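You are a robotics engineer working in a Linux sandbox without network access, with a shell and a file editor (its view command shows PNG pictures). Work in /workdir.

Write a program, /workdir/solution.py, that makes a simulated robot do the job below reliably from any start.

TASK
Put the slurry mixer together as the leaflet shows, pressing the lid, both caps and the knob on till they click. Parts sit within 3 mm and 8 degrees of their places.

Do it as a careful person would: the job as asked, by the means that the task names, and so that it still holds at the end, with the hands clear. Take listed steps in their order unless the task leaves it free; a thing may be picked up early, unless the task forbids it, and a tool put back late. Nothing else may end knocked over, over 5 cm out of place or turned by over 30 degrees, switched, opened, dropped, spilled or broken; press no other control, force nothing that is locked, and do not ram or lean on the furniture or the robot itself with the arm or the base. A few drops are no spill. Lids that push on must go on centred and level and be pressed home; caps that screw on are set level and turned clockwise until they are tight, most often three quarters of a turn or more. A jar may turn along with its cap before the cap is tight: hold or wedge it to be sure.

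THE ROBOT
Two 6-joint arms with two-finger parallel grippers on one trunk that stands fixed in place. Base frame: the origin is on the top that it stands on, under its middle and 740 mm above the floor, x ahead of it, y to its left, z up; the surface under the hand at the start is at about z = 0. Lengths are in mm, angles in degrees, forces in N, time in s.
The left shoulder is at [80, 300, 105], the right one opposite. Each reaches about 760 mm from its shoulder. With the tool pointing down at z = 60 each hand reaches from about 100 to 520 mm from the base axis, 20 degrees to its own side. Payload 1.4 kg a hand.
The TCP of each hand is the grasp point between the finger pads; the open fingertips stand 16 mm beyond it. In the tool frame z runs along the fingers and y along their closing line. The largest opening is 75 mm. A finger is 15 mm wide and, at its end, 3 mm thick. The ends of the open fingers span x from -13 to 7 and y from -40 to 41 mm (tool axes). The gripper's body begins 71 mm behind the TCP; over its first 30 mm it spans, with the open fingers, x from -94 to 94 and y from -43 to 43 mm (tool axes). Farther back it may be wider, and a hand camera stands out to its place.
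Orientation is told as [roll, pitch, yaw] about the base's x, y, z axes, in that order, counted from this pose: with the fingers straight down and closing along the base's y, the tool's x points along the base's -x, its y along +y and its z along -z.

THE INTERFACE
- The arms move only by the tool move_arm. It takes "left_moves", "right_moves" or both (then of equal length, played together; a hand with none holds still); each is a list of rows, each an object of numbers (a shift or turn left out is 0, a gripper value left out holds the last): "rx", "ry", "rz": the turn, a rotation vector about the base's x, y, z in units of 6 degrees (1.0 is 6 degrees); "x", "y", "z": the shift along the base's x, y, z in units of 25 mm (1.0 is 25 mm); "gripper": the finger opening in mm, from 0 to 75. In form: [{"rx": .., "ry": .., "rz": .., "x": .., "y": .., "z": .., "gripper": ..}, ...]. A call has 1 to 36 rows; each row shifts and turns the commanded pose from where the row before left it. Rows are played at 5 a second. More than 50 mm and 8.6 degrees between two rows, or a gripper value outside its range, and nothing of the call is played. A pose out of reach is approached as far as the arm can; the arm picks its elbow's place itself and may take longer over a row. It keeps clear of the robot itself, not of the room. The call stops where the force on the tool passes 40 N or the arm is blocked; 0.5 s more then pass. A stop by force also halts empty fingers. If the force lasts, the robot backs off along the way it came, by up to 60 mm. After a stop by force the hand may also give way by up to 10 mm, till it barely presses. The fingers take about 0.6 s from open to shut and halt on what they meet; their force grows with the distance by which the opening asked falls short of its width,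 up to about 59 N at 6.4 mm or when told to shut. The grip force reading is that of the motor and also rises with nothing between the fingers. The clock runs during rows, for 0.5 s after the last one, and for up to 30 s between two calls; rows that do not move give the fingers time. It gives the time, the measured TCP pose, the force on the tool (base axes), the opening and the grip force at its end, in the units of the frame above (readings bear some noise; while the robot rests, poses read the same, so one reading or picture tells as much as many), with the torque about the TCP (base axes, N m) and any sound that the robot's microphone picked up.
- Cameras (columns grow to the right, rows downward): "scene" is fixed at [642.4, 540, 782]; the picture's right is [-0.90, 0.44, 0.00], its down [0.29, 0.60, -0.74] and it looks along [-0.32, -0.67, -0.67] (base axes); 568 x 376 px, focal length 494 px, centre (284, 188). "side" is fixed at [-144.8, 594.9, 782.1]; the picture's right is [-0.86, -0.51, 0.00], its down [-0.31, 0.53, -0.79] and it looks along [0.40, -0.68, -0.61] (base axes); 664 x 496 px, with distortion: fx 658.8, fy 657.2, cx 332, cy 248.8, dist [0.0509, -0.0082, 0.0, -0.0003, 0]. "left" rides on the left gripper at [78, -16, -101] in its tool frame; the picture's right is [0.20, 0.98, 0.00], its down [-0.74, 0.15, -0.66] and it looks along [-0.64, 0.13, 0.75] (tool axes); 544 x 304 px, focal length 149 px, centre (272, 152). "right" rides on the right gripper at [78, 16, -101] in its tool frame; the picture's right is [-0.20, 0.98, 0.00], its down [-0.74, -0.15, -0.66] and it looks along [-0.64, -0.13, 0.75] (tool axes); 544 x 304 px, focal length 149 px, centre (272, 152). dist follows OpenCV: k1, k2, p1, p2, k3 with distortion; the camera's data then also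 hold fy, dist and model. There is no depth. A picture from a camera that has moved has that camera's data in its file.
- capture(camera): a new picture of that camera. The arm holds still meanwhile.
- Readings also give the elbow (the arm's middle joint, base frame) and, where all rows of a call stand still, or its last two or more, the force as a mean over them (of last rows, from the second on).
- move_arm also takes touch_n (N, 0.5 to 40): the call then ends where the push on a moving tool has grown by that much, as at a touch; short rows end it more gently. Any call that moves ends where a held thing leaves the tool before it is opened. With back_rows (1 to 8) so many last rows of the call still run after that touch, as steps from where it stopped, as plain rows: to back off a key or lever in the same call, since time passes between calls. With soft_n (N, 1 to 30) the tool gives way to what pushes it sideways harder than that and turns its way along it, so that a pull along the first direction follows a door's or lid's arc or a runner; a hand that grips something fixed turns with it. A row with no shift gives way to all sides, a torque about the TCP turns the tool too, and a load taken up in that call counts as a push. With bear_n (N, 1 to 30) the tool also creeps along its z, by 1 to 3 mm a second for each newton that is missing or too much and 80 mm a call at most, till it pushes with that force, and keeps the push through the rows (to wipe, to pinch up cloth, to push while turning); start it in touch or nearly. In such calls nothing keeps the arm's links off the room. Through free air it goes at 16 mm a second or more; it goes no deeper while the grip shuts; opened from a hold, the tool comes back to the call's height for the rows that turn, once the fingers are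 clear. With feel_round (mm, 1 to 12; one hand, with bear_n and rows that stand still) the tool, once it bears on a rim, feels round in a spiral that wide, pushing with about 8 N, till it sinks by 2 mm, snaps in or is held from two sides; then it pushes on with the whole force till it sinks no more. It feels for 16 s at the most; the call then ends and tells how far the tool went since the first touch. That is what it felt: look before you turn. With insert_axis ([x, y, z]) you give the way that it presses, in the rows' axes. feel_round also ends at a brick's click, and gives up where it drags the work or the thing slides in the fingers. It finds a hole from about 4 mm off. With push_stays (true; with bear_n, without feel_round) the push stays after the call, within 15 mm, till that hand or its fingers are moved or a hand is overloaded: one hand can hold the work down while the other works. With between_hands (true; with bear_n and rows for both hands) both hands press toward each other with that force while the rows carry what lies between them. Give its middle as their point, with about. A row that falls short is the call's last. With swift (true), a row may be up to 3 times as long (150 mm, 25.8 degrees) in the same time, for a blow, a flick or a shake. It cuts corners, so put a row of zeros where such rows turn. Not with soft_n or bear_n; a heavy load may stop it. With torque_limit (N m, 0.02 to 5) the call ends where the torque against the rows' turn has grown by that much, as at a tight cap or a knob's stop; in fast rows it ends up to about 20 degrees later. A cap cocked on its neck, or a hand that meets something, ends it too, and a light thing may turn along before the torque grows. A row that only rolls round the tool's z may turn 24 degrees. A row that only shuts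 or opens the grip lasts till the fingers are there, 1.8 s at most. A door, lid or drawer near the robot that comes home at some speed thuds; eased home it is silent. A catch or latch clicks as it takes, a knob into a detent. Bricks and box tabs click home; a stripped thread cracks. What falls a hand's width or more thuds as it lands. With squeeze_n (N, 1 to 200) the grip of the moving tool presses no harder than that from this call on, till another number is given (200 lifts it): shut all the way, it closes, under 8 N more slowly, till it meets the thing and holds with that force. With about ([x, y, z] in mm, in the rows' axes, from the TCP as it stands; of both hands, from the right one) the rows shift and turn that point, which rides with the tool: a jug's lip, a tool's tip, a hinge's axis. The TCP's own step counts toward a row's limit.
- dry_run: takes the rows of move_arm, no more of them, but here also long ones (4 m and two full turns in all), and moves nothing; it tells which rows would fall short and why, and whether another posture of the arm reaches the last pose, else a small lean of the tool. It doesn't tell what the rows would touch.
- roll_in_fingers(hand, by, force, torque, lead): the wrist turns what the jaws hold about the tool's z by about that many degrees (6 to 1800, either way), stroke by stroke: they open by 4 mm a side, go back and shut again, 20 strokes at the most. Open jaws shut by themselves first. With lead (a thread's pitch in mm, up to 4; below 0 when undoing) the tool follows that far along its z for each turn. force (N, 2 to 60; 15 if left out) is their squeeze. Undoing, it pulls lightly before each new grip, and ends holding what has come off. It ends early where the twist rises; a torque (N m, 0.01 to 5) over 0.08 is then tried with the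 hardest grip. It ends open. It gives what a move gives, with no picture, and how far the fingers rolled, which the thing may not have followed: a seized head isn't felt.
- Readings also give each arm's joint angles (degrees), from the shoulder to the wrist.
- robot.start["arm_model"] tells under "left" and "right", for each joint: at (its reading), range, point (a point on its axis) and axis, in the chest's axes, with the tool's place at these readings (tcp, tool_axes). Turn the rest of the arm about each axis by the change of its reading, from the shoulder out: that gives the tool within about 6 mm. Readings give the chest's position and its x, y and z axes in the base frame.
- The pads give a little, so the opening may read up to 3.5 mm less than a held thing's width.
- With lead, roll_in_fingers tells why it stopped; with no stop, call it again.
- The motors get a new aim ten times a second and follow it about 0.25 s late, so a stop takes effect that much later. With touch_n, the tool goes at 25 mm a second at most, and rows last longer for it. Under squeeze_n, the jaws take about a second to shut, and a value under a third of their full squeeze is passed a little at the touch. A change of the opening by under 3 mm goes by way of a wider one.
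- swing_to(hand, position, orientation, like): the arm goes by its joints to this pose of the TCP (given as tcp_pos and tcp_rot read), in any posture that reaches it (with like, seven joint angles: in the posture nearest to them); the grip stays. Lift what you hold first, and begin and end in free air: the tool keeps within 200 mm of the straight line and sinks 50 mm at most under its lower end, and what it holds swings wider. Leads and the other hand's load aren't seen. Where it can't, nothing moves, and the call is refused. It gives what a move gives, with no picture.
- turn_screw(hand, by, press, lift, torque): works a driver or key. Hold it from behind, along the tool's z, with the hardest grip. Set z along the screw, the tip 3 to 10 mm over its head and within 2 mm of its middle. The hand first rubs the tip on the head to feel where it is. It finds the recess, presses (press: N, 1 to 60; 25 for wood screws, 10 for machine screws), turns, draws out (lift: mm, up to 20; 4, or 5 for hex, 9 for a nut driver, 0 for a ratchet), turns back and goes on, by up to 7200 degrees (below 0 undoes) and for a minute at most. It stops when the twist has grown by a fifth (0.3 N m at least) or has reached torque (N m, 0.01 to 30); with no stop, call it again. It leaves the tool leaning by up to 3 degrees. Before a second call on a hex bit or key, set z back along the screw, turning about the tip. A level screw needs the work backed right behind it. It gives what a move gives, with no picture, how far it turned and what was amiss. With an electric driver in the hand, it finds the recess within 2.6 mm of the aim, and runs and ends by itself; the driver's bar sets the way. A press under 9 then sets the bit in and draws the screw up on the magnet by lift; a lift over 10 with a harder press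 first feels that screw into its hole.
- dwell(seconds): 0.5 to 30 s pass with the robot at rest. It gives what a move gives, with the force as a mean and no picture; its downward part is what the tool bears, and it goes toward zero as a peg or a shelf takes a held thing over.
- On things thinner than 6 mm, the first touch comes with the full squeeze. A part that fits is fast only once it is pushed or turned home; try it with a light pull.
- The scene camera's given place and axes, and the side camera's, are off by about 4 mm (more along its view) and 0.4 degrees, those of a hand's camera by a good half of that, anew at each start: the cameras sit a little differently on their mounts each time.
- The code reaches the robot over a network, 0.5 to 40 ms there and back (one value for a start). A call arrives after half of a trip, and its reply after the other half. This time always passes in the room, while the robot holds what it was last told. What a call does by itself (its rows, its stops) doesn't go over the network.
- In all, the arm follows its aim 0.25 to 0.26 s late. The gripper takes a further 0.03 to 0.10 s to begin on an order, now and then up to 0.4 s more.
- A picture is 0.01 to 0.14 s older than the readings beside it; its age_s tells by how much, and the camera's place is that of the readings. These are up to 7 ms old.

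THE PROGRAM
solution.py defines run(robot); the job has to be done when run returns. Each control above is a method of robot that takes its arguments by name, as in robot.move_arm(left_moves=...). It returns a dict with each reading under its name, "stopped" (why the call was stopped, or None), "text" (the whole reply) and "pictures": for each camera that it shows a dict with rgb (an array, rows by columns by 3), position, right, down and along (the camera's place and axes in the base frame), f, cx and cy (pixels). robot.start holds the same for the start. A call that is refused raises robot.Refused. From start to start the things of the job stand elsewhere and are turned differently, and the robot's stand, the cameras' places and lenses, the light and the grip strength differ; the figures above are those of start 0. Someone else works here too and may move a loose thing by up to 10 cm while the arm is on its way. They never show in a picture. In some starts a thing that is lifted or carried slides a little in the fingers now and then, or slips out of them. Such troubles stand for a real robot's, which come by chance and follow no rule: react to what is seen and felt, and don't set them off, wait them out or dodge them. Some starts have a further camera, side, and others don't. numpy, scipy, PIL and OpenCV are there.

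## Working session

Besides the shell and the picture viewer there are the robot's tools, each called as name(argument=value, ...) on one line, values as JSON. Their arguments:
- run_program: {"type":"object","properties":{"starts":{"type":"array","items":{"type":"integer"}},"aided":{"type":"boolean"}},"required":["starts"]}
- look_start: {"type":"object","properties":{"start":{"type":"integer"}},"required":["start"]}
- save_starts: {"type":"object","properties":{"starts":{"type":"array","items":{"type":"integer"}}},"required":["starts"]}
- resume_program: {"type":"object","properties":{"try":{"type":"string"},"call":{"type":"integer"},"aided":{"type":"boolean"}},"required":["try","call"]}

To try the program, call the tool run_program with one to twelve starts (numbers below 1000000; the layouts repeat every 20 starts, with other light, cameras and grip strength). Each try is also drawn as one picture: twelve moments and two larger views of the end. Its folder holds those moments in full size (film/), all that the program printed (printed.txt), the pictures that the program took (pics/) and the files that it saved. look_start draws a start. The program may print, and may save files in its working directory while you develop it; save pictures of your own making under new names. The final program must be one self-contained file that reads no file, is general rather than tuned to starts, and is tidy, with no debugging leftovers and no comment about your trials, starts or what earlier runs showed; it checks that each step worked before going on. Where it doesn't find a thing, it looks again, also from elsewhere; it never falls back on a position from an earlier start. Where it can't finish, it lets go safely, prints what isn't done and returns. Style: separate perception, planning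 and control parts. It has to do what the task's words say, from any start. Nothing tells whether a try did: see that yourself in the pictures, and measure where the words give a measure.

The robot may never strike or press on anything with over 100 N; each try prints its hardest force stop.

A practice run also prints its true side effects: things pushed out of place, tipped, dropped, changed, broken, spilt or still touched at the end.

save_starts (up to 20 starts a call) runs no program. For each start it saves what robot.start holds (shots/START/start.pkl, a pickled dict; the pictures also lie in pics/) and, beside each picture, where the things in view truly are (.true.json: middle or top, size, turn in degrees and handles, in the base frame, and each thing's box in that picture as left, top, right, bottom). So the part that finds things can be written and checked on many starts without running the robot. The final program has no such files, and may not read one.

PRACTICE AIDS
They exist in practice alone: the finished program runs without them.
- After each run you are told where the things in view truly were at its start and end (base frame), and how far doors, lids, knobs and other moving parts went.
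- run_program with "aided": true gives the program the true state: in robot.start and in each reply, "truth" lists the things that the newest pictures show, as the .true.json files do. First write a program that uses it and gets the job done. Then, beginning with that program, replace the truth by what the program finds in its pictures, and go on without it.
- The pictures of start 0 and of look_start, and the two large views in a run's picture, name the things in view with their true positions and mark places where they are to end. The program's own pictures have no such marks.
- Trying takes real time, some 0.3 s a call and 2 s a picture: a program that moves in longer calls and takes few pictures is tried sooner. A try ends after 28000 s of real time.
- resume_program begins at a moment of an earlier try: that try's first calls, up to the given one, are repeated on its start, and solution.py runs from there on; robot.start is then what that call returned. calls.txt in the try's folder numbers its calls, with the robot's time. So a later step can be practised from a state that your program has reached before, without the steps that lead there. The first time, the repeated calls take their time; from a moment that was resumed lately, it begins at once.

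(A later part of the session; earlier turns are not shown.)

run_program(starts=[166,179,182,200,201,203,204,205,207,208,209,210], aided=true)

```text
start 166: the program ran to its end; ended at 1280 s after 536 calls; force stops 0; side effects: none; picture: runs/037_start166/film.png
truly, at the start (base frame, mm): mixer jug middle [372.0, -133.0, 55.0], turned -88.0 degrees; square shaft middle [471.0, 53.0, 81.0], turned -80.0 degrees; wire beater middle [251.0, -42.0, 15.0], turned -14.0 degrees; beater spacer middle [470.0, -105.0, 6.0], turned -144.0 degrees; wire beater middle [367.0, 26.0, 15.0], turned -166.0 degrees; shaft bush middle [290.0, -194.0, 12.0], turned -69.0 degrees; mixer crank middle [168.0, -223.0, 12.0], turned 48.0 degrees; mixer lid middle [450.0, -284.0, 13.0], turned -178.0 degrees; shaft cap middle [291.0, -236.0, 8.0], turned -170.0 degrees; crank knob middle [364.0, -306.0, 14.0], turned 34.0 degrees; spout cap middle [246.0, 49.0, 8.0], turned 28.0 degrees; broccoli crown middle [386.0, 279.0, 29.0], turned -146.0 degrees; broccoli crown middle [386.0, 207.0, 29.0], turned -99.0 degrees; pineapple chunk middle [312.0, 279.0, 18.0], turned -177.0 degrees; pineapple chunk middle [313.0, 206.0, 18.0], turned -130.0 degrees; vegetable board middle [314.0, 207.0, 5.0], turned -90.0 degrees
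truly, at the end (base frame, mm): mixer jug middle [372.0, -133.0, 55.0], turned -88.0 degrees; square shaft middle [370.0, -113.0, 83.0], turned -87.0 degrees; wire beater middle [371.0, -112.0, 44.0], turned 2.0 degrees; beater spacer middle [370.0, -113.0, 65.0], turned 3.0 degrees; wire beater middle [370.0, -112.0, 85.0], turned -176.0 degrees; shaft bush middle [371.0, -113.0, 126.0], turned -85.0 degrees; mixer crank middle [370.0, -133.0, 150.0], turned -88.0 degrees; mixer lid middle [371.0, -113.0, 115.0], turned -88.0 degrees; shaft cap middle [370.0, -113.0, 158.0], turned -161.0 degrees; crank knob middle [371.0, -155.0, 160.0], turned 63.0 degrees; spout cap middle [337.0, -114.0, 123.0], turned -1.0 degrees; pineapple chunk middle [312.0, 279.0, 18.0], turned -177.0 degrees; broccoli crown middle [386.0, 279.0, 29.0], turned -146.0 degrees; mushroom cap middle [242.0, 279.0, 21.0], turned 121.0 degrees; pineapple chunk middle [313.0, 206.0, 18.0], turned -130.0 degrees; broccoli crown middle [386.0, 207.0, 29.0], turned -99.0 degrees
Setback with the lid: stopped in row 16 (right hand): the held thing left the tool; the commanded pose is now the measured one
The mixer is put together.

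start 179: the program ran to its end; ended at 1235 s after 534 calls; force stops 0; side effects: none; picture: runs/037_start179/film.png
truly, at the start (base frame, mm): mixer jug middle [354.0, -115.0, 55.0], turned -86.0 degrees; square shaft middle [461.0, 1.0, 81.0], turned -83.0 degrees; wire beater middle [226.0, -66.0, 15.0], turned -28.0 degrees; beater spacer middle [225.0, -167.0, 6.0], turned -126.0 degrees; wire beater middle [356.0, 18.0, 15.0], turned -74.0 degrees; shaft bush middle [484.0, -188.0, 12.0], turned -157.0 degrees; mixer crank middle [128.0, -48.0, 12.0], turned -164.0 degrees; mixer lid middle [315.0, -268.0, 13.0], turned 97.0 degrees; shaft cap middle [489.0, -240.0, 8.0], turned 78.0 degrees; crank knob middle [116.0, -2.0, 14.0], turned 173.0 degrees; spout cap middle [175.0, -160.0, 8.0], turned -110.0 degrees; broccoli crown middle [386.0, 279.0, 29.0], turned -146.0 degrees; broccoli crown middle [386.0, 207.0, 29.0], turned -99.0 degrees; pineapple chunk middle [312.0, 279.0, 18.0], turned -177.0 degrees; pineapple chunk middle [313.0, 206.0, 18.0], turned -130.0 degrees; vegetable board middle [314.0, 207.0, 5.0], turned -90.0 degrees
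truly, at the end (base frame, mm): mixer jug middle [354.0, -115.0, 55.0], turned -86.0 degrees; square shaft middle [353.0, -95.0, 83.0], turned -84.0 degrees; wire beater middle [353.0, -95.0, 44.0], turned -83.0 degrees; beater spacer middle [353.0, -95.0, 65.0], turned -175.0 degrees; wire beater middle [353.0, -95.0, 86.0], turned 5.0 degrees; shaft bush middle [353.0, -95.0, 126.0], turned -174.0 degrees; mixer crank middle [355.0, -116.0, 150.0], turned -86.0 degrees; mixer lid middle [352.0, -95.0, 115.0], turned -85.0 degrees; shaft cap middle [354.0, -96.0, 158.0], turned 106.0 degrees; crank knob middle [357.0, -138.0, 159.0], turned 121.0 degrees; spout cap middle [319.0, -98.0, 123.0], turned -100.0 degrees; pineapple chunk middle [312.0, 279.0, 18.0], turned -177.0 degrees; broccoli crown middle [386.0, 279.0, 29.0], turned -146.0 degrees; mushroom cap middle [242.0, 279.0, 21.0], turned 121.0 degrees; pineapple chunk middle [313.0, 206.0, 18.0], turned -130.0 degrees; broccoli crown middle [386.0, 207.0, 29.0], turned -99.0 degrees
Setback with the spout cap: it is not where it was
The mixer is put together.

start 182: the program ran to its end; ended at 1263 s after 645 calls; force stops 0; side effects: none; picture: runs/037_start182/film.png
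truly, at the start (base frame, mm): mixer jug middle [439.0, -149.0, 55.0], turned 114.0 degrees; square shaft middle [471.0, -11.0, 81.0], turned -67.0 degrees; wire beater middle [191.0, -73.0, 15.0], turned -79.0 degrees; beater spacer middle [125.0, -242.0, 6.0], turned 92.0 degrees; wire beater middle [364.0, 13.0, 15.0], turned -58.0 degrees; shaft bush middle [311.0, -111.0, 12.0], turned -148.0 degrees; mixer crank middle [311.0, -290.0, 12.0], turned -89.0 degrees; mixer lid middle [435.0, -316.0, 13.0], turned 112.0 degrees; shaft cap middle [248.0, -147.0, 8.0], turned -37.0 degrees; crank knob middle [168.0, -225.0, 14.0], turned 119.0 degrees; spout cap middle [266.0, 42.0, 8.0], turned -59.0 degrees; broccoli crown middle [386.0, 279.0, 29.0], turned -146.0 degrees; broccoli crown middle [386.0, 207.0, 29.0], turned -99.0 degrees; pineapple chunk middle [312.0, 279.0, 18.0], turned -177.0 degrees; pineapple chunk middle [313.0, 206.0, 18.0], turned -130.0 degrees; vegetable board middle [314.0, 207.0, 5.0], turned -90.0 degrees
truly, at the end (base frame, mm): mixer jug middle [440.0, -149.0, 55.0], turned 114.0 degrees; square shaft middle [448.0, -168.0, 83.0], turned -66.0 degrees; wire beater middle [448.0, -167.0, 43.0], turned -157.0 degrees; beater spacer middle [448.0, -167.0, 65.0], turned -157.0 degrees; wire beater middle [448.0, -167.0, 85.0], turned -66.0 degrees; shaft bush middle [448.0, -167.0, 126.0], turned -155.0 degrees; mixer crank middle [440.0, -149.0, 150.0], turned 114.0 degrees; mixer lid middle [448.0, -167.0, 115.0], turned 120.0 degrees; shaft cap middle [448.0, -168.0, 158.0], turned -57.0 degrees; crank knob middle [431.0, -129.0, 160.0], turned 144.0 degrees; spout cap middle [477.0, -150.0, 123.0], turned -94.0 degrees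; pineapple chunk middle [312.0, 279.0, 18.0], turned -177.0 degrees; broccoli crown middle [386.0, 279.0, 29.0], turned -146.0 degrees; pineapple chunk middle [313.0, 206.0, 18.0], turned -130.0 degrees; broccoli crown middle [386.0, 207.0, 29.0], turned -99.0 degrees; mushroom cap middle [242.0, 207.0, 21.0], turned 168.0 degrees
Setback with the spacer: there is no way to grasp it
The mixer is put together.

start 200: the program ran to its end; ended at 1052 s after 458 calls; force stops 0; side effects: none; picture: runs/037_start200/film.png
truly, at the start (base frame, mm): mixer jug middle [241.0, -196.0, 55.0], turned -107.0 degrees; square shaft middle [465.0, 19.0, 81.0], turned -84.0 degrees; wire beater middle [136.0, -25.0, 15.0], turned -157.0 degrees; beater spacer middle [467.0, 116.0, 6.0], turned 41.0 degrees; wire beater middle [367.0, 26.0, 15.0], turned -46.0 degrees; shaft bush middle [455.0, -137.0, 12.0], turned 134.0 degrees; mixer crank middle [376.0, -103.0, 12.0], turned 79.0 degrees; mixer lid middle [398.0, -235.0, 13.0], turned -73.0 degrees; shaft cap middle [497.0, -213.0, 8.0], turned -129.0 degrees; crank knob middle [235.0, -33.0, 14.0], turned -84.0 degrees; spout cap middle [491.0, -321.0, 8.0], turned 17.0 degrees; broccoli crown middle [386.0, 279.0, 29.0], turned -146.0 degrees; broccoli crown middle [386.0, 207.0, 29.0], turned -99.0 degrees; pineapple chunk middle [312.0, 279.0, 18.0], turned -177.0 degrees; pineapple chunk middle [313.0, 206.0, 18.0], turned -130.0 degrees; vegetable board middle [314.0, 207.0, 5.0], turned -90.0 degrees
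truly, at the end (base frame, mm): mixer jug middle [241.0, -196.0, 55.0], turned -107.0 degrees; square shaft middle [247.0, -177.0, 83.0], turned -17.0 degrees; wire beater middle [248.0, -176.0, 85.0], turned 164.0 degrees; beater spacer middle [247.0, -177.0, 65.0], turned -19.0 degrees; wire beater middle [248.0, -176.0, 44.0], turned -17.0 degrees; shaft bush middle [247.0, -177.0, 126.0], turned 164.0 degrees; mixer crank middle [242.0, -196.0, 150.0], turned -107.0 degrees; mixer lid middle [247.0, -177.0, 115.0], turned -107.0 degrees; shaft cap middle [248.0, -177.0, 158.0], turned -114.0 degrees; crank knob middle [235.0, -217.0, 159.0], turned -118.0 degrees; spout cap middle [214.0, -167.0, 123.0], turned 38.0 degrees; pineapple chunk middle [312.0, 279.0, 18.0], turned -177.0 degrees; broccoli crown middle [386.0, 279.0, 29.0], turned -146.0 degrees; mushroom cap middle [242.0, 279.0, 21.0], turned 121.0 degrees; pineapple chunk middle [313.0, 206.0, 18.0], turned -130.0 degrees; broccoli crown middle [386.0, 207.0, 29.0], turned -99.0 degrees
The mixer is put together.

start 201: the program ran to its end; ended at 1227 s after 502 calls; force stops 0; side effects: none; picture: runs/037_start201/film.png
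truly, at the start (base frame, mm): mixer jug middle [356.0, -135.0, 55.0], turned -90.0 degrees; square shaft middle [468.0, -10.0, 81.0], turned -95.0 degrees; wire beater middle [184.0, -87.0, 15.0], turned -106.0 degrees; beater spacer middle [306.0, -251.0, 6.0], turned 53.0 degrees; wire beater middle [288.0, 13.0, 15.0], turned -94.0 degrees; shaft bush middle [482.0, -225.0, 12.0], turned -23.0 degrees; mixer crank middle [409.0, -288.0, 12.0], turned -150.0 degrees; mixer lid middle [206.0, -257.0, 13.0], turned -116.0 degrees; shaft cap middle [120.0, 48.0, 8.0], turned -12.0 degrees; crank knob middle [377.0, -15.0, 14.0], turned 129.0 degrees; spout cap middle [438.0, -97.0, 8.0], turned -129.0 degrees; broccoli crown middle [386.0, 279.0, 29.0], turned -146.0 degrees; broccoli crown middle [386.0, 207.0, 29.0], turned -99.0 degrees; pineapple chunk middle [312.0, 279.0, 18.0], turned -177.0 degrees; pineapple chunk middle [313.0, 206.0, 18.0], turned -130.0 degrees; vegetable board middle [314.0, 207.0, 5.0], turned -90.0 degrees
truly, at the end (base frame, mm): mixer jug middle [356.0, -135.0, 55.0], turned -90.0 degrees; square shaft middle [356.0, -116.0, 83.0], turned -89.0 degrees; wire beater middle [355.0, -115.0, 44.0], turned -89.0 degrees; beater spacer middle [356.0, -115.0, 65.0], turned 92.0 degrees; wire beater middle [355.0, -116.0, 86.0], turned -88.0 degrees; shaft bush middle [356.0, -116.0, 126.0], turned 3.0 degrees; mixer crank middle [355.0, -136.0, 150.0], turned -90.0 degrees; mixer lid middle [356.0, -115.0, 115.0], turned -90.0 degrees; shaft cap middle [355.0, -116.0, 158.0], turned -63.0 degrees; crank knob middle [355.0, -159.0, 159.0], turned 155.0 degrees; spout cap middle [322.0, -115.0, 123.0], turned -114.0 degrees; pineapple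 chunk middle [312.0, 279.0, 18.0], turned -177.0 degrees; broccoli crown middle [386.0, 279.0, 29.0], turned -146.0 degrees; mushroom cap middle [242.0, 279.0, 21.0], turned 121.0 degrees; pineapple chunk middle [313.0, 206.0, 18.0], turned -130.0 degrees; broccoli crown middle [386.0, 207.0, 29.0], turned -99.0 degrees
The mixer is put together.

start 203: the program ran to its end; ended at 608 s after 253 calls; force stops 0; side effects: none; picture: runs/037_start203/film.png
truly, at the start (base frame, mm): mixer jug middle [360.0, -135.0, 55.0], turned -90.0 degrees; square shaft middle [479.0, -51.0, 81.0], turned -89.0 degrees; wire beater middle [205.0, -5.0, 15.0], turned -66.0 degrees; beater spacer middle [196.0, -137.0, 6.0], turned 168.0 degrees; wire beater middle [378.0, 33.0, 15.0], turned -77.0 degrees; shaft bush middle [167.0, -236.0, 12.0], turned -55.0 degrees; mixer crank middle [261.0, -121.0, 12.0], turned -163.0 degrees; mixer lid middle [348.0, -284.0, 13.0], turned -7.0 degrees; shaft cap middle [484.0, -202.0, 8.0], turned 123.0 degrees; crank knob middle [85.0, -134.0, 14.0], turned -43.0 degrees; spout cap middle [219.0, -222.0, 8.0], turned -74.0 degrees; broccoli crown middle [386.0, 279.0, 29.0], turned -146.0 degrees; broccoli crown middle [386.0, 207.0, 29.0], turned -99.0 degrees; pineapple chunk middle [312.0, 279.0, 18.0], turned -177.0 degrees; pineapple chunk middle [313.0, 206.0, 18.0], turned -130.0 degrees; vegetable board middle [314.0, 207.0, 5.0], turned -90.0 degrees
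truly, at the end (base frame, mm): mixer jug middle [360.0, -135.0, 55.0], turned -90.0 degrees; square shaft middle [372.0, -115.0, 71.0], turned -172.0 degrees; wire beater middle [350.0, -112.0, 61.0], turned -63.0 degrees; beater spacer middle [196.0, -137.0, 6.0], turned 168.0 degrees; wire beater middle [378.0, 33.0, 15.0], turned -77.0 degrees; shaft bush middle [167.0, -236.0, 12.0], turned -55.0 degrees; mixer crank middle [261.0, -121.0, 12.0], turned -163.0 degrees; mixer lid middle [348.0, -284.0, 13.0], turned -7.0 degrees; shaft cap middle [484.0, -202.0, 8.0], turned 123.0 degrees; crank knob middle [85.0, -134.0, 14.0], turned -43.0 degrees; spout cap middle [219.0, -222.0, 8.0], turned -74.0 degrees; pineapple chunk middle [312.0, 279.0, 18.0], turned -177.0 degrees; broccoli crown middle [386.0, 279.0, 29.0], turned -146.0 degrees; mushroom cap middle [242.0, 279.0, 21.0], turned 121.0 degrees; pineapple chunk middle [313.0, 206.0, 18.0], turned -130.0 degrees; broccoli crown middle [386.0, 207.0, 29.0], turned -99.0 degrees
Setback with the beater: it is not on its seat
Stopped: not found: beater. Not put on: beater, spacer, beater, lid, spout cap, bush, crank, shaft cap, knob

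start 204: the program ran to its end; ended at 1137 s after 489 calls; force stops 0; side effects: none; picture: runs/037_start204/film.png
truly, at the start (base frame, mm): mixer jug middle [445.0, -138.0, 55.0], turned -100.0 degrees; square shaft middle [416.0, 8.0, 81.0], turned -79.0 degrees; wire beater middle [126.0, -144.0, 15.0], turned 165.0 degrees; beater spacer middle [256.0, -145.0, 6.0], turned 0.0 degrees; wire beater middle [326.0, 39.0, 15.0], turned -6.0 degrees; shaft bush middle [270.0, -45.0, 12.0], turned -85.0 degrees; mixer crank middle [233.0, -262.0, 12.0], turned 109.0 degrees; mixer lid middle [346.0, -287.0, 13.0], turned -99.0 degrees; shaft cap middle [135.0, -240.0, 8.0], turned 41.0 degrees; crank knob middle [330.0, -123.0, 14.0], turned 34.0 degrees; spout cap middle [491.0, -326.0, 8.0], turned 77.0 degrees; broccoli crown middle [386.0, 279.0, 29.0], turned -146.0 degrees; broccoli crown middle [386.0, 207.0, 29.0], turned -99.0 degrees; pineapple chunk middle [312.0, 279.0, 18.0], turned -177.0 degrees; pineapple chunk middle [313.0, 206.0, 18.0], turned -130.0 degrees; vegetable board middle [314.0, 207.0, 5.0], turned -90.0 degrees
truly, at the end (base frame, mm): mixer jug middle [445.0, -138.0, 55.0], turned -100.0 degrees; square shaft middle [450.0, -118.0, 83.0], turned -101.0 degrees; wire beater middle [450.0, -118.0, 43.0], turned 79.0 degrees; beater spacer middle [449.0, -117.0, 65.0], turned -10.0 degrees; wire beater middle [450.0, -118.0, 85.0], turned -10.0 degrees; shaft bush middle [450.0, -118.0, 126.0], turned -95.0 degrees; mixer crank middle [447.0, -137.0, 150.0], turned -101.0 degrees; mixer lid middle [449.0, -118.0, 115.0], turned -100.0 degrees; shaft cap middle [450.0, -118.0, 158.0], turned -27.0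 degrees; crank knob middle [442.0, -159.0, 160.0], turned 15.0 degrees; spout cap middle [416.0, -112.0, 123.0], turned 104.0 degrees; pineapple chunk middle [312.0, 279.0, 18.0], turned -177.0 degrees; broccoli crown middle [386.0, 279.0, 29.0], turned -146.0 degrees; mushroom cap middle [242.0, 279.0, 21.0], turned 121.0 degrees; pineapple chunk middle [313.0, 206.0, 18.0], turned -130.0 degrees; broccoli crown middle [386.0, 207.0, 29.0], turned -99.0 degrees
Setback with the crank: the fingers did not close on it
The mixer is put together.

start 205: the program ran to its end; ended at 1133 s after 467 calls; force stops 0; side effects: none; picture: runs/037_start205/film.png
truly, at the start (base frame, mm): mixer jug middle [357.0, -224.0, 55.0], turned -94.0 degrees; square shaft middle [473.0, -46.0, 81.0], turned -98.0 degrees; wire beater middle [155.0, -130.0, 15.0], turned -25.0 degrees; beater spacer middle [483.0, -160.0, 6.0], turned -63.0 degrees; wire beater middle [285.0, -73.0, 15.0], turned -29.0 degrees; shaft bush middle [121.0, -448.0, 12.0], turned 140.0 degrees; mixer crank middle [191.0, -380.0, 12.0], turned -10.0 degrees; mixer lid middle [395.0, -384.0, 13.0], turned 169.0 degrees; shaft cap middle [307.0, -322.0, 8.0], turned -89.0 degrees; crank knob middle [381.0, -104.0, 14.0], turned 13.0 degrees; spout cap middle [265.0, -290.0, 8.0], turned 45.0 degrees; skewer rack middle [361.0, 345.0, 94.0], turned -90.0 degrees; broccoli crown middle [386.0, 179.0, 29.0], turned -146.0 degrees; pineapple chunk middle [312.0, 179.0, 18.0], turned -177.0 degrees; steel skewer middle [411.0, 483.0, 90.0], turned -90.0 degrees; broccoli crown middle [386.0, 107.0, 29.0], turned -99.0 degrees
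truly, at the end (base frame, mm): mixer jug middle [357.0, -224.0, 55.0], turned -94.0 degrees; square shaft middle [358.0, -205.0, 83.0], turned -93.0 degrees; wire beater middle [358.0, -205.0, 86.0], turned -89.0 degrees; beater spacer middle [359.0, -205.0, 65.0], turned 1.0 degrees; wire beater middle [358.0, -205.0, 44.0], turned -1.0 degrees; shaft bush middle [359.0, -205.0, 126.0], turned 177.0 degrees; mixer crank middle [356.0, -225.0, 150.0], turned -95.0 degrees; mixer lid middle [358.0, -205.0, 115.0], turned -94.0 degrees; shaft cap middle [358.0, -205.0, 158.0], turned -85.0 degrees; crank knob middle [354.0, -248.0, 159.0], turned 34.0 degrees; spout cap middle [325.0, -202.0, 123.0], turned 70.0 degrees; skewer rack middle [361.0, 345.0, 94.0], turned -90.0 degrees; pineapple chunk middle [312.0, 179.0, 18.0], turned -177.0 degrees; broccoli crown middle [386.0, 179.0, 29.0], turned -146.0 degrees; mushroom cap middle [242.0, 179.0, 21.0], turned 121.0 degrees; rack knob middle [226.0, 428.0, 11.0], turned 90.0 degrees
The mixer is put together.

start 207: the program ran to its end; ended at 1312 s after 552 calls; force stops 0; side effects: none; picture: runs/037_start207/film.png
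truly, at the start (base frame, mm): mixer jug middle [348.0, -127.0, 55.0], turned -160.0 degrees; square shaft middle [461.0, -2.0, 81.0], turned -67.0 degrees; wire beater middle [187.0, 29.0, 15.0], turned 172.0 degrees; beater spacer middle [205.0, -310.0, 6.0], turned 176.0 degrees; wire beater middle [324.0, 19.0, 15.0], turned 61.0 degrees; shaft bush middle [154.0, -318.0, 12.0], turned 97.0 degrees; mixer crank middle [146.0, -69.0, 12.0], turned 56.0 degrees; mixer lid middle [326.0, -287.0, 13.0], turned -132.0 degrees; shaft cap middle [214.0, -94.0, 8.0], turned -87.0 degrees; crank knob middle [181.0, -144.0, 14.0], turned -143.0 degrees; spout cap middle [80.0, -181.0, 8.0], turned 8.0 degrees; broccoli crown middle [386.0, 279.0, 29.0], turned -146.0 degrees; broccoli crown middle [386.0, 207.0, 29.0], turned -99.0 degrees; pineapple chunk middle [312.0, 279.0, 18.0], turned -177.0 degrees; pineapple chunk middle [313.0, 206.0, 18.0], turned -130.0 degrees; vegetable board middle [314.0, 207.0, 5.0], turned -90.0 degrees
truly, at the end (base frame, mm): mixer jug middle [348.0, -127.0, 55.0], turned -160.0 degrees; square shaft middle [366.0, -120.0, 83.0], turned -72.0 degrees; wire beater middle [366.0, -120.0, 44.0], turned -162.0 degrees; beater spacer middle [366.0, -120.0, 65.0], turned -73.0 degrees; wire beater middle [366.0, -119.0, 85.0], turned 18.0 degrees; shaft bush middle [366.0, -120.0, 126.0], turned -65.0 degrees; mixer crank middle [347.0, -127.0, 150.0], turned -159.0 degrees; mixer lid middle [366.0, -120.0, 115.0], turned -159.0 degrees; shaft cap middle [365.0, -120.0, 158.0], turned -121.0 degrees; crank knob middle [326.0, -135.0, 159.0], turned -151.0 degrees; spout cap middle [354.0, -89.0, 123.0], turned 102.0 degrees; pineapple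 chunk middle [312.0, 279.0, 18.0], turned -177.0 degrees; broccoli crown middle [386.0, 279.0, 29.0], turned -146.0 degrees; mushroom cap middle [242.0, 279.0, 21.0], turned 121.0 degrees; pineapple chunk middle [313.0, 206.0, 18.0], turned -130.0 degrees; broccoli crown middle [386.0, 207.0, 29.0], turned -99.0 degrees
Setback with the crank: stopped in row 9 (right hand): the held thing left the tool; the commanded pose is now the measured one
The mixer is put together.

start 208: the program ran to its end; ended at 1278 s after 547 calls; force stops 0; side effects: none; picture: runs/037_start208/film.png
truly, at the start (base frame, mm): mixer jug middle [373.0, -123.0, 55.0], turned 75.0 degrees; square shaft middle [467.0, 46.0, 81.0], turned -90.0 degrees; wire beater middle [120.0, 3.0, 15.0], turned 97.0 degrees; beater spacer middle [399.0, 31.0, 6.0], turned -78.0 degrees; wire beater middle [130.0, -106.0, 15.0], turned -17.0 degrees; shaft bush middle [273.0, -140.0, 12.0], turned -56.0 degrees; mixer crank middle [125.0, -196.0, 12.0], turned 40.0 degrees; mixer lid middle [343.0, -288.0, 13.0], turned 95.0 degrees; shaft cap middle [214.0, -136.0, 8.0], turned 180.0 degrees; crank knob middle [239.0, 48.0, 14.0], turned -177.0 degrees; spout cap middle [233.0, -235.0, 8.0], turned -179.0 degrees; broccoli crown middle [386.0, 279.0, 29.0], turned -146.0 degrees; broccoli crown middle [386.0, 207.0, 29.0], turned -99.0 degrees; pineapple chunk middle [312.0, 279.0, 18.0], turned -177.0 degrees; pineapple chunk middle [313.0, 206.0, 18.0], turned -130.0 degrees; vegetable board middle [314.0, 207.0, 5.0], turned -90.0 degrees
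truly, at the end (base frame, mm): mixer jug middle [373.0, -123.0, 55.0], turned 75.0 degrees; square shaft middle [368.0, -142.0, 83.0], turned -106.0 degrees; wire beater middle [368.0, -142.0, 44.0], turned 78.0 degrees; beater spacer middle [368.0, -142.0, 65.0], turned -101.0 degrees; wire beater middle [369.0, -142.0, 85.0], turned -103.0 degrees; shaft bush middle [369.0, -142.0, 126.0], turned -103.0 degrees; mixer crank middle [375.0, -124.0, 150.0], turned 73.0 degrees; mixer lid middle [368.0, -142.0, 115.0], turned 74.0 degrees; shaft cap middle [369.0, -143.0, 158.0], turned 157.0 degrees; crank knob middle [382.0, -102.0, 160.0], turned 150.0 degrees; spout cap middle [401.0, -151.0, 123.0], turned -178.0 degrees; pineapple chunk middle [312.0, 279.0, 18.0], turned -177.0 degrees; broccoli crown middle [386.0, 279.0, 29.0], turned -146.0 degrees; mushroom cap middle [242.0, 279.0, 21.0], turned 121.0 degrees; pineapple chunk middle [313.0, 206.0, 18.0], turned -130.0 degrees; broccoli crown middle [386.0, 207.0, 29.0], turned -99.0 degrees
Setback with the shaft: the jug is not where it was
Setback with the bush: it is not where it was
The mixer is put together.

start 209: the program ran to its end; ended at 1170 s after 512 calls; force stops 0; side effects: none; picture: runs/037_start209/film.png
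truly, at the start (base frame, mm): mixer jug middle [334.0, -122.0, 55.0], turned -92.0 degrees; square shaft middle [466.0, 0.0, 81.0], turned -90.0 degrees; wire beater middle [242.0, 41.0, 15.0], turned -101.0 degrees; beater spacer middle [258.0, -162.0, 6.0], turned -22.0 degrees; wire beater middle [368.0, 31.0, 15.0], turned -66.0 degrees; shaft bush middle [194.0, -311.0, 12.0], turned -42.0 degrees; mixer crank middle [436.0, -140.0, 12.0], turned 55.0 degrees; mixer lid middle [387.0, -300.0, 13.0], turned 43.0 degrees; shaft cap middle [141.0, -47.0, 8.0], turned 113.0 degrees; crank knob middle [176.0, -97.0, 14.0], turned 123.0 degrees; spout cap middle [125.0, -213.0, 8.0], turned 95.0 degrees; broccoli crown middle [386.0, 279.0, 29.0], turned -146.0 degrees; broccoli crown middle [386.0, 207.0, 29.0], turned -99.0 degrees; pineapple chunk middle [312.0, 279.0, 18.0], turned -177.0 degrees; pineapple chunk middle [313.0, 206.0, 18.0], turned -130.0 degrees; vegetable board middle [314.0, 207.0, 5.0], turned -90.0 degrees
truly, at the end (base frame, mm): mixer jug middle [335.0, -122.0, 55.0], turned -92.0 degrees; square shaft middle [335.0, -102.0, 83.0], turned -91.0 degrees; wire beater middle [335.0, -103.0, 43.0], turned -90.0 degrees; beater spacer middle [335.0, -102.0, 65.0], turned -1.0 degrees; wire beater middle [335.0, -102.0, 85.0], turned 2.0 degrees; shaft bush middle [335.0, -103.0, 126.0], turned -91.0 degrees; mixer crank middle [334.0, -123.0, 150.0], turned -91.0 degrees; mixer lid middle [335.0, -102.0, 115.0], turned -92.0 degrees; shaft cap middle [334.0, -102.0, 158.0], turned 78.0 degrees; crank knob middle [334.0, -145.0, 160.0], turned 92.0 degrees; spout cap middle [301.0, -101.0, 123.0], turned -100.0 degrees; pineapple chunk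 middle [312.0, 279.0, 18.0], turned -177.0 degrees; broccoli crown middle [386.0, 279.0, 29.0], turned -146.0 degrees; mushroom cap middle [242.0, 279.0, 21.0], turned 121.0 degrees; pineapple chunk middle [313.0, 206.0, 18.0], turned -130.0 degrees; broccoli crown middle [386.0, 207.0, 29.0], turned -99.0 degrees
The mixer is put together.

start 210: the program ran to its end; ended at 1082 s after 481 calls; force stops 0; side effects: none; picture: runs/037_start210/film.png
truly, at the start (base frame, mm): mixer jug middle [301.0, -112.0, 55.0], turned -87.0 degrees; square shaft middle [451.0, -9.0, 81.0], turned -70.0 degrees; wire beater middle [110.0, -101.0, 15.0], turned -13.0 degrees; beater spacer middle [388.0, -174.0, 6.0], turned 179.0 degrees; wire beater middle [264.0, 25.0, 15.0], turned 114.0 degrees; shaft bush middle [185.0, -131.0, 12.0], turned 177.0 degrees; mixer crank middle [280.0, -300.0, 12.0], turned 128.0 degrees; mixer lid middle [395.0, -291.0, 13.0], turned -114.0 degrees; shaft cap middle [196.0, -175.0, 8.0], turned 12.0 degrees; crank knob middle [212.0, -231.0, 14.0], turned -120.0 degrees; spout cap middle [219.0, -59.0, 8.0], turned -36.0 degrees; broccoli crown middle [386.0, 279.0, 29.0], turned -146.0 degrees; broccoli crown middle [386.0, 207.0, 29.0], turned -99.0 degrees; pineapple chunk middle [312.0, 279.0, 18.0], turned -177.0 degrees; pineapple chunk middle [313.0, 206.0, 18.0], turned -130.0 degrees; vegetable board middle [314.0, 207.0, 5.0], turned -90.0 degrees
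truly, at the end (base frame, mm): mixer jug middle [302.0, -112.0, 55.0], turned -87.0 degrees; square shaft middle [301.0, -92.0, 83.0], turned -87.0 degrees; wire beater middle [301.0, -92.0, 44.0], turned -87.0 degrees; beater spacer middle [301.0, -92.0, 65.0], turned -175.0 degrees; wire beater middle [300.0, -92.0, 86.0], turned 93.0 degrees; shaft bush middle [301.0, -92.0, 126.0], turned -175.0 degrees; mixer crank middle [303.0, -112.0, 150.0], turned -87.0 degrees; mixer lid middle [300.0, -93.0, 115.0], turned -87.0 degrees; shaft cap middle [302.0, -92.0, 158.0], turned 29.0 degrees; crank knob middle [304.0, -134.0, 160.0], turned -82.0 degrees; spout cap middle [267.0, -94.0, 123.0], turned -18.0 degrees; pineapple chunk middle [312.0, 279.0, 18.0], turned -177.0 degrees; broccoli crown middle [386.0, 279.0, 29.0], turned -146.0 degrees; mushroom cap middle [242.0, 279.0, 21.0], turned 121.0 degrees; pineapple chunk middle [313.0, 206.0, 18.0], turned -130.0 degrees; broccoli crown middle [386.0, 207.0, 29.0], turned -99.0 degrees
Setback with the lid: it is not where it was
The mixer is put together.
```

```bash
cd /workdir && cat n.sh; grep -n "placed\|SETBACK\|SAVE" runs/037_start203/notes.txt | head -20; sh n.sh 037_start203 60 200 "drift|settle" 220 | tail -90
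```

```text
# n.sh run from to [exclude]
awk -v a=$2 -v b=$3 '$1+0>=a && $1+0<=b' runs/$1/notes.txt | grep -v "${4:-xxxx}" | sed 's/  */ /g; s/\[ /[/g; s/ \]/]/g; s/\.0\([],)]\)/\1/g' | cut -c1-${5:-230}
13:44 SAVE 0 cpu 73
14:44 SAVE 0 cpu 81
67:87 placed shaft [([372.0, -112.0, 70.0], -169.0, 35, [2.0, 139.0])] [([360.0, -135.0, 55.0], -90.0, 0, [0.0, 110.0])]
68:89 SAVE 1 cpu 87
130:141 SETBACK it is not on its seat
76 jugmatch 2 0.42 [0.37, 0.48] [356.91 -113.45 0.]
76 lined [0.35 3.72 3.59] miss [0.64 -0.19 0.47 -0. -0.11 -0.11]
77 in [-0.48 -0.65 -23.58] [0, 0.2, -1.1]
79 drift [-1.3 1.2 2.6 0.2 0.1 0.2] [0.4 1. 0.7 0.1 0.3 0.1]
79 watch jug 0.44 [-0.56 0.6 -0. 0. 0. -0.43] shaft 0.23 [1.99 0.01 1.88 -0.06 0.41 1.99]
79 jugmatch 2 0.44 [0.37, 0.5] [356.86 -113.5 0.]
79 seen [0.15 1.37 -21.5] [([342, -116, 99], -79, 8, [22, 176])]
83 drift [-1.2 1.3 2.5 0.3 -0.1 0.2] [0.3 0.9 0.6 0. 0.2 0.1]
83 watch jug 0.42 [-0.7 0.72 -0. 0. 0. -0.39] shaft 0.18 [0.01 0.08 0.16 -0.6 2.13 -2.5]
83 jugmatch 2 0.42 [0.31, 0.56] [356.98 -113.36 0.]
83 sits shaft 0.18 [0.18 0.21 0.19 0.18 0.19 0.18 0.17 0.18] 0.20
87 drift [-0.5 0.8 0.9 -0.2 0.1 -0.3] [0.1 1.1 0.8 0.1 0.3 0.1]
87 watch jug 0.49 [0.15 -0.05 0. 0. 0. 0.06] shaft 0.12 [0.09 0.33 0.05 -0.42 2.12 2.81]
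87 jugmatch 2 0.49 [0.4, 0.56] [356.22 -114.21 0.]
87 sits shaft 0.12 [0.12 0.12 0.1 0.1 0.1 0.09 0.08 0.09] 0.10
87 placed shaft [([372, -112, 70], -169, 35, [2, 139])] [([360, -135, 55], -90, 0, [0, 110])]
89 SAVE 1 cpu 87
89 grasp beater 49.52 True tilt 25 [65. 1. 125. 29. 92. 2.] [32. 6. 113. 36. 88. -8.]
92 drift [0.6 0.3 0.3 0. -0. 0.]
92 checkjug 0.48
94 drift [1.1 -0.8 -0.2 0. -0.7 0.5]
94 checkjug 0.30
94 confirm beater 0.59 [-0.04 -0.03 -0. 0. 0. -0.4]
95 down [0.46 2.23 3.25 0.52 -0.15 -0.26]
96 drift [0. 0.5 0.4 -0.2 -0.1 -0.1]
96 checkjug 0.44
96 confirm beater 0.59 [-0.06 0.03 -0. 0. -0. 0.31]
97 down [-0.75 1.71 1.92 0.51 -0.12 0.07]
98 settle [-0.04 0.62 1.44 0.26 -0.19 -0.02]
99 grip 16.80
101 drift [0.9 -1.1 0.7 0.3 -0.7 0.4]
101 hold 0.65 0.65 [0.18 0.87 0.06 -0.65 0.05 -0.03] [-0.12 0.76 0.76 -0.59 0.31 0.03] 16.80
104 drift [-0.1 -1.1 -0.3 0. -0.1 0.]
104 hold 0.66 0.66 [-0.18 -0.06 0.25 0.35 -0.19 -0.26] [-0.4 -0.09 0.63 0.43 -0.28 -0.26] 16.80
104 watch jug 0.49 [0.06 0.44 0. 0. 0. 0.03] shaft 0.12 [0.01 -0.07 -0. -0.55 -1.41 -1.21] beater 0.66 [0.03 0.01 -0.03 -0.04 -0.02 -0.]
104 jugmatch 1 0.49 [0.49] [356.71 -114.12 0.]
108 drift [-1.3 -0.4 0.9 0.2 0.2 -0.] [-0.3 -1.2 -0.2 -0. 0.1 0.]
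108 hold 0.67 0.67 [0.09 0.09 0.06 -0.65 0.34 0.09] [0.1 0.09 0.06 -0.64 0.35 0.08] 16.80
108 watch jug 0.46 [0.19 -0.1 0. -0. 0. 0.09] shaft 0.07 [0.07 -0.03 -0.06 0.64 1.9 -0.67] beater 0.67 [-0.13 0.03 0.14 -0.04 -0.04 0.05]
108 jugmatch 2 0.46 [0.43, 0.5] [356.17 -114.26 0.]
111 drift [-1. -0.7 0.7 0.1 0. -0.] [0.5 -0.5 -0.3 0.1 -0. -0.]
111 watch jug 0.48 [-0.01 -0.03 0. -0. 0. 0.01] shaft 0.09 [0.11 -0.11 0.04 1.44 2.6 2.75] beater 0.65 [-0.05 0.01 0.01 -0.25 -0.05 -0.01]
111 jugmatch 2 0.48 [0.42, 0.53] [356.24 -114.05 0.]
111 lined [-1.77 4.14 6.72] miss [-0.04 2.51 -1.08 -0.12 0.21 0.02]
114 drift [-1.1 -0.7 0.8 0.1 0.1 -0.] [0.4 0.1 -0.4 0.1 0. -0.1]
114 watch jug 0.47 [-0.01 -0.04 0. -0. 0. 0.02] shaft 0.06 [0.04 -0.08 -0.02 1.25 1.16 4.71] beater 0.67 [0.02 0.01 -0.08 0.08 -0.1 0.09]
114 jugmatch 2 0.47 [0.45, 0.49] [356.23 -114.05 0.]
114 lined [3.32 -0.11 3.1] miss [-0.13 0.85 0.18 -0.04 -0.06 0.09]
116 settle [-0.54 0.18 -0.17 -0.11 0.03 0.08]
118 drift [-1.1 -0.8 0.8 0.1 0. -0.] [0.5 0.8 0.2 0.1 0. -0.2]
118 watch jug 0.44 [0.09 -0.04 0. -0. 0. -0.01] shaft 0.09 [0.01 -0.3 0.05 3.14 1.65 2.13] beater 0.68 [-0.09 0.05 0.12 -0.13 0.1 0.05]
118 jugmatch 2 0.44 [0.43, 0.44] [356.22 -114.15 0.]
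118 lined [-1.37 5.59 2.56] miss [-0.22 0.98 -0.34 -0.03 -0. 0.06]
121 drift [-1.1 -0.9 0.7 0.1 0. -0.] [0.3 0. -0.2 0.1 0. -0.1]
121 watch jug 0.42 [0.01 -0.03 0. -0. 0. 0.] shaft 0.07 [-0.01 0.06 -0.03 -1.45 2.03 2.67] beater 0.69 [-0.06 0.04 0.09 -0.05 0.12 0.11]
121 jugmatch 2 0.42 [0.42, 0.42] [356.24 -114.08 0.]
121 lined [-0.79 -11.9 3.36] miss [0.83 -0.04 0.63 0.06 -0.12 -0.09]
122 in [0.17 0.91 -19.62] [0.9, 0, 0.5]
124 drift [-1. -0.9 0.6 0.1 0. -0.] [0.4 -0.6 -0.1 0.1 0. -0.]
124 watch jug 0.46 [-0.06 -0.05 0. -0. 0. 0.03] shaft 0.10 [0.21 -0.04 -0.04 -0.7 0.26 3.28] beater 0.65 [-0.13 0.01 0.03 -0.14 -0.12 0.02]
124 jugmatch 2 0.46 [0.43, 0.48] [356.21 -114. 0.]
124 seen [4.4 1.78 -19.37] [([365, -111, 154], -77, 2, [137, 171]), ([378, 33, 15], -77, 0, [0, 30])]
129 drift [-0.9 -0.9 0.7 0.1 -0. -0.] [0.6 -0.5 -0.2 0.2 0. -0.]
129 watch jug 0.43 [0.16 -0.18 0. -0. 0. 0.11] shaft 0.02 [-0.18 0.12 -0.03 0.96 1.28 4.09]
129 jugmatch 2 0.43 [0.41, 0.44] [356.08 -114.22 0.]
129 sits beater -0.03 [-0.03 -0.03 -0.03 -0.03 -0.02 -0.01 -0.01 -0.02] 0.05
133 drift [-0.8 -0.1 1.5 -0.2 0.1 -0.6] [0.9 -0.7 -0.3 0.1 -0. -0.]
133 watch jug 0.33 [-0.68 0.03 0. 0. -0. -1.17] shaft 0.26 [0.35 0.44 -0.18 0.46 0.16 4.31]
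133 jugmatch 2 0.33 [0.24, 0.44] [355.93 -113.33 0.]
133 sits beater -0.01 [-0.01 -0.01 -0.01 -0.01 -0.02 -0.02 -0.02 -0.01] 0.04
137 drift [-0.7 -0.7 1.5 0. 0.5 -0.1] [0.2 0.4 0.4 0.4 0.1 0.1]
137 watch jug 0.38 [0.02 -0. 0. 0. -0. -0.95] shaft 0.14 [-0.38 0.08 -0.01 1.46 -1.93 -4.97]
137 jugmatch 2 0.38 [0.34, 0.44] [355.91 -114.03 0.]
137 sits beater 0.00 [0. -0.01 -0. -0.01 -0.02 -0.02 -0.01 0.] 0.05
141 drift [-0.9 -1.4 0.5 -0.4 0.2 0.2] [0.9 -0.2 -0.2 0.3 -0.1 -0.]
141 watch jug 0.39 [-0.5 0.98 0. 0. 0. -0.96] shaft 0.23 [-0.34 -0.15 0.09 1.38 -1.81 6.58]
141 jugmatch 2 0.39 [0.34, 0.45] [356.88 -113.49 0.]
141 sits beater 0.02 [0.01 0.01 -0. -0. 0. -0. 0. 0.] 0.05
141 SETBACK it is not on its seat
173 confirm lid 0.67 [-0. -0.34 0. -0. 0. -0.15]
173 confirm knob 0.75 [0.89 0.52 -0. -0. -0. 0.]
173 confirm spout cap 0.71 [0.14 -0.31 0. -0. 0. 0.]
173 confirm spacer 0.69 [-0.78 0.35 0. 0. -0. -0.39]
173 confirm beater 0.58 [0.15 -0.18 -0. 0. 0. 0.07]
173 confirm shaft stand 0.65 [-1.08 -0.42 -0. 0. -0. -0.]
173 confirm jug 0.44 [0.74 -0.42 0. 0. -0. 0.04]
173 confirm shaft cap 0.72 [0.19 -0.42 0. 0. -0. 0.]
173 confirm bush 0.57 [-0.28 0.16 -0. 0. 0. 0.08]
173 confirm crank 0.59 [-0.19 0.13 -0. -0. 0. 1.07]
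173 refind beater 0.15 (array([99.18, -252.03, 0.]), 0) [([350, -112, 61], -63, 37, [18, 104]), ([378, 33, 15], -77, 0, [0, 30])]
```

View /workdir/runs/037_start203/film.png

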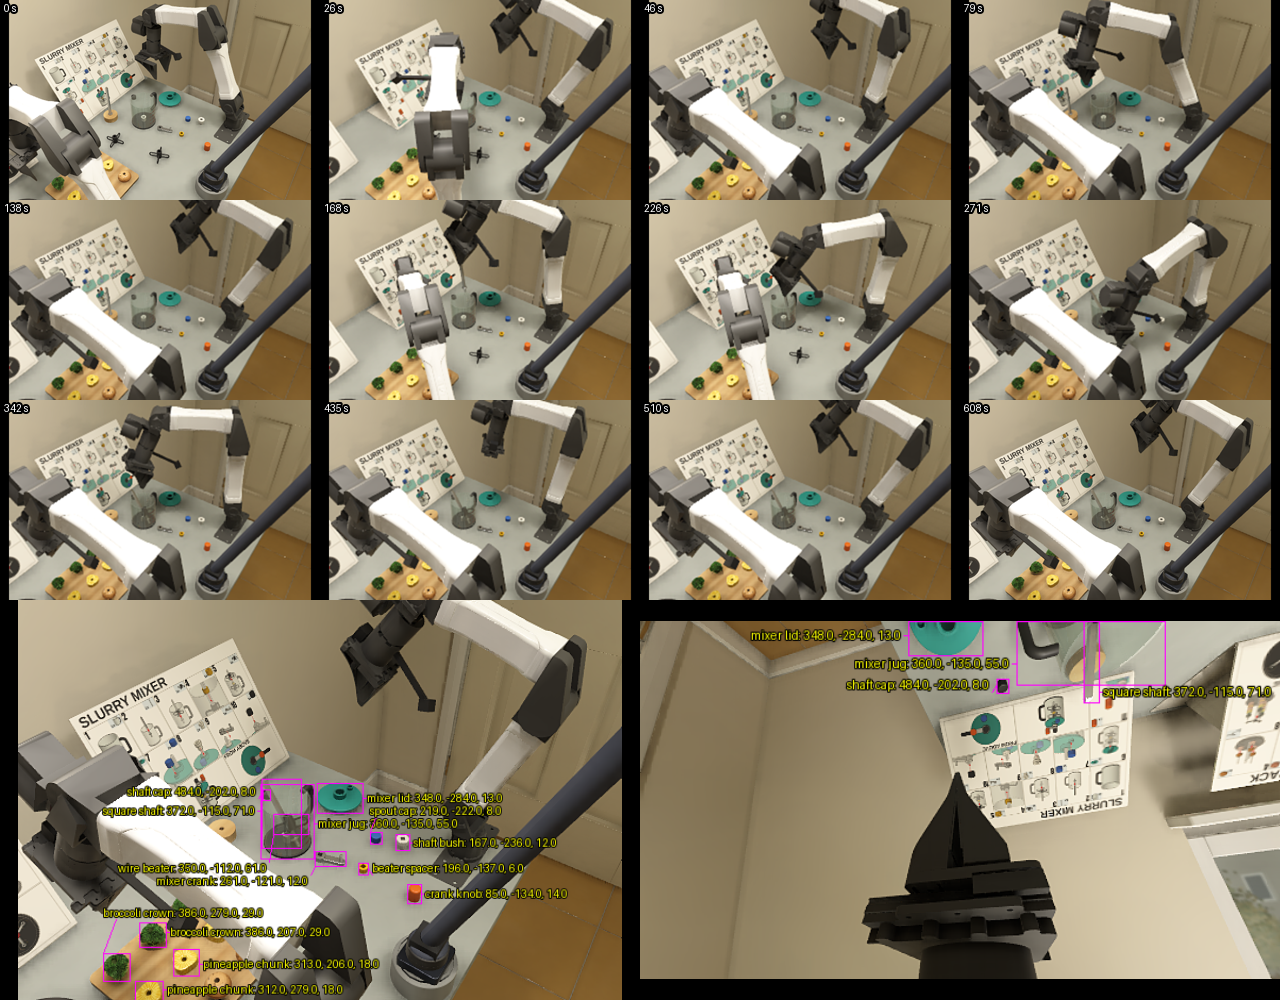

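```bash
cd /workdir && sh n.sh 037_start203 44 80 "settle" 220; grep -n "" runs/037_start203/calls.txt | sed -n 44,82p | cut -c1-160
```

```text
44 find lid 0.57 [345.9 -281.92 -0.]
44 find knob 0.78 [81.3 -135.54 -0.]
44 find spout cap 0.74 [215.5 -223.33 0.]
44 find spacer 0.75 [192.27 -138.36 -0.]
44 find beater 0.62 [200.8 -6.27 -0.]
44 find beater 0.56 [371.28 32.82 0.]
44 find shaft stand 0.71 [475.08 -49.15 -0.]
44 find jug 0.51 [356.41 -114.37 -0.]
44 find shaft cap 0.74 [481.36 -200.02 -0.]
44 find bush 0.59 [163.16 -237.25 0.]
44 find crank 0.59 [275.9 -114.89 -0.]
44 leaflet 514.63 [52 59 68 79 95 113 117 102 85 72 62 53 47 42 37 34 32 30 28 26 25 23]
44 SAVE 0 cpu 73
44 SAVE 0 cpu 81
44 grasp shaft 43.66 True tilt 40 [37. 22. 82. 41. 112. 27.] [41. -5. 112. 40. 116. 33.]
47 drift [0.9 0. -0.2 -0.2 0. -0.1]
47 confirm shaft 0.69 [0.16 -0.2 -0. 0.01 0.23 -3.92]
48 down [-0.83 -0.22 1.49 0.02 0.13 0.38]
49 drift [1. 0.7 -0.1 -0.1 0. -0.]
49 confirm shaft 0.69 [-0.38 0.01 -0. 0.04 -0.64 -4.99]
50 down [0.79 -0.14 0.18 0.09 -0.05 0.04]
51 grip 7.40
53 drift [0.9 1.1 -1.2 -0.1 -0.1 0.2]
53 hold 0.54 0.60 [0.46 0.88 -0.29 2.56 -0. 3.29] [-0.98 -0.66 22.59 2.82 -6.93 2.96] 7.40
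56 drift [0.9 0.8 -1.1 -0.2 -0.1 0.]
56 hold 0.69 0.66 [-0.04 -0.95 -1.37 2.24 -0.01 2.56] [0.46 0.09 -7.87 0.67 1.64 0.83] 7.40
56 watch jug 0.49 [-0.33 0.49 0. -0. -0. -0.26] shaft 0.69 [-0.64 0.09 1.2 0.04 0.16 -0.31]
56 jugmatch 1 0.49 [0.49] [356.75 -113.73 0.]
60 drift [-1. 1.9 2.4 0.2 0.1 0.1] [0.5 1.5 -0.9 -0.1 0. 0.]
60 hold 0.40 0.45 [-2.71 -0.77 2.62 0.89 -1.46 0.89] [-0.1 -0.94 6.27 -0.13 -0.02 -0.65] 7.40
60 watch jug 0.40 [-0.52 0.87 0. 0. 0. -0.46] shaft 0.44 [0.01 0.01 0.78 0.02 0.19 0.44]
60 jugmatch 2 0.40 [0.39, 0.5] [357.12 -113.54 0.]
63 drift [-1. 1.9 2.6 0.2 0. 0.1] [0.3 0.9 0.6 0. 0.5 0.]
63 watch jug 0.48 [-0.57 0.69 -0. 0. 0. -0.4] shaft 0.26 [2.03 -0.65 -0.57 0.06 -0.64 -2.77]
63 jugmatch 2 0.48 [0.38, 0.58] [356.95 -113.49 0.]
63 lined [1.71 1.55 4.5] miss [-0.36 0.15 -2.78 -0.67 0.73 -0.08]
69 drift [-1.3 1.1 2.7 0.3 0.1 0.2] [0.3 1.7 0.6 -0.1 0.4 -0.]
69 watch jug 0.46 [-0.75 0.62 -0. 0. 0. -0.4] shaft 0.23 [1.94 -0.01 -0.34 -0.46 -1.21 0.99]
69 jugmatch 2 0.46 [0.38, 0.54] [356.88 -113.31 0.]
69 lined [-0.64 5.43 2.79] miss [-0.15 1.09 0.05 0.07 -0.16 0.07]
72 drift [-1.3 1.2 2.5 0.2 0.1 0.2] [0.5 2.2 0.6 0. 0.4 -0.1]
72 watch jug 0.44 [-0.63 0.62 -0. 0. 0. -0.38] shaft 0.23 [2.09 -0.52 -1.13 0.24 -0.06 -1.35]
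72 jugmatch 2 0.44 [0.38, 0.51] [356.88 -113.43 0.]
72 lined [0.06 2.27 1.07] miss [-0.06 -0.29 -0.81 -0.09 -0.05 -0.13]
76 drift [-1.3 1.3 2.6 0.2 0.1 0.2] [0.4 1.9 0.7 -0. 0.4 -0.1]
76 watch jug 0.42 [-0.6 0.65 -0. 0. 0. -0.36] shaft 0.27 [3.05 -0.56 0.1 0.01 0.11 -1.9]
76 jugmatch 2 0.42 [0.37, 0.48] [356.91 -113.45 0.]
76 lined [0.35 3.72 3.59] miss [0.64 -0.19 0.47 -0. -0.11 -0.11]
77 in [-0.48 -0.65 -23.58] [0, 0.2, -1.1]
79 drift [-1.3 1.2 2.6 0.2 0.1 0.2] [0.4 1. 0.7 0.1 0.3 0.1]
79 watch jug 0.44 [-0.56 0.6 -0. 0. 0. -0.43] shaft 0.23 [1.99 0.01 1.88 -0.06 0.41 1.99]
79 jugmatch 2 0.44 [0.37, 0.5] [356.86 -113.5 0.]
79 seen [0.15 1.37 -21.5] [([342, -116, 99], -79, 8, [22, 176])]
44:44 107.7 s move_arm
45:45 137.7 s dry_run
46:46 142.9 s move_arm
47:47 142.9 s capture
48:48 146.4 s move_arm
49:49 146.4 s capture
50:50 150.4 s move_arm
51:51 152.3 s move_arm
52:52 156.1 s move_arm
53:53 156.1 s capture
54:54 156.5 s dry_run
55:55 161.0 s move_arm
56:56 161.1 s capture
57:57 161.9 s dry_run
58:58 168.1 s move_arm
59:59 168.1 s capture
60:60 168.1 s capture
61:61 176.3 s move_arm
62:62 176.3 s capture
63:63 176.3 s capture
64:64 179.5 s move_arm
65:65 186.9 s move_arm
66:66 194.2 s move_arm
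67:67 201.6 s move_arm
68:68 201.6 s capture
69:69 201.6 s capture
70:70 209.3 s move_arm
71:71 209.4 s capture
72:72 209.4 s capture
73:73 212.4 s move_arm
74:74 219.7 s move_arm
75:75 219.8 s capture
76:76 219.8 s capture
77:77 225.9 s move_arm
78:78 226.0 s capture
79:79 226.0 s capture
80:80 227.9 s move_arm
81:81 231.2 s move_arm
82:82 231.3 s capture
```

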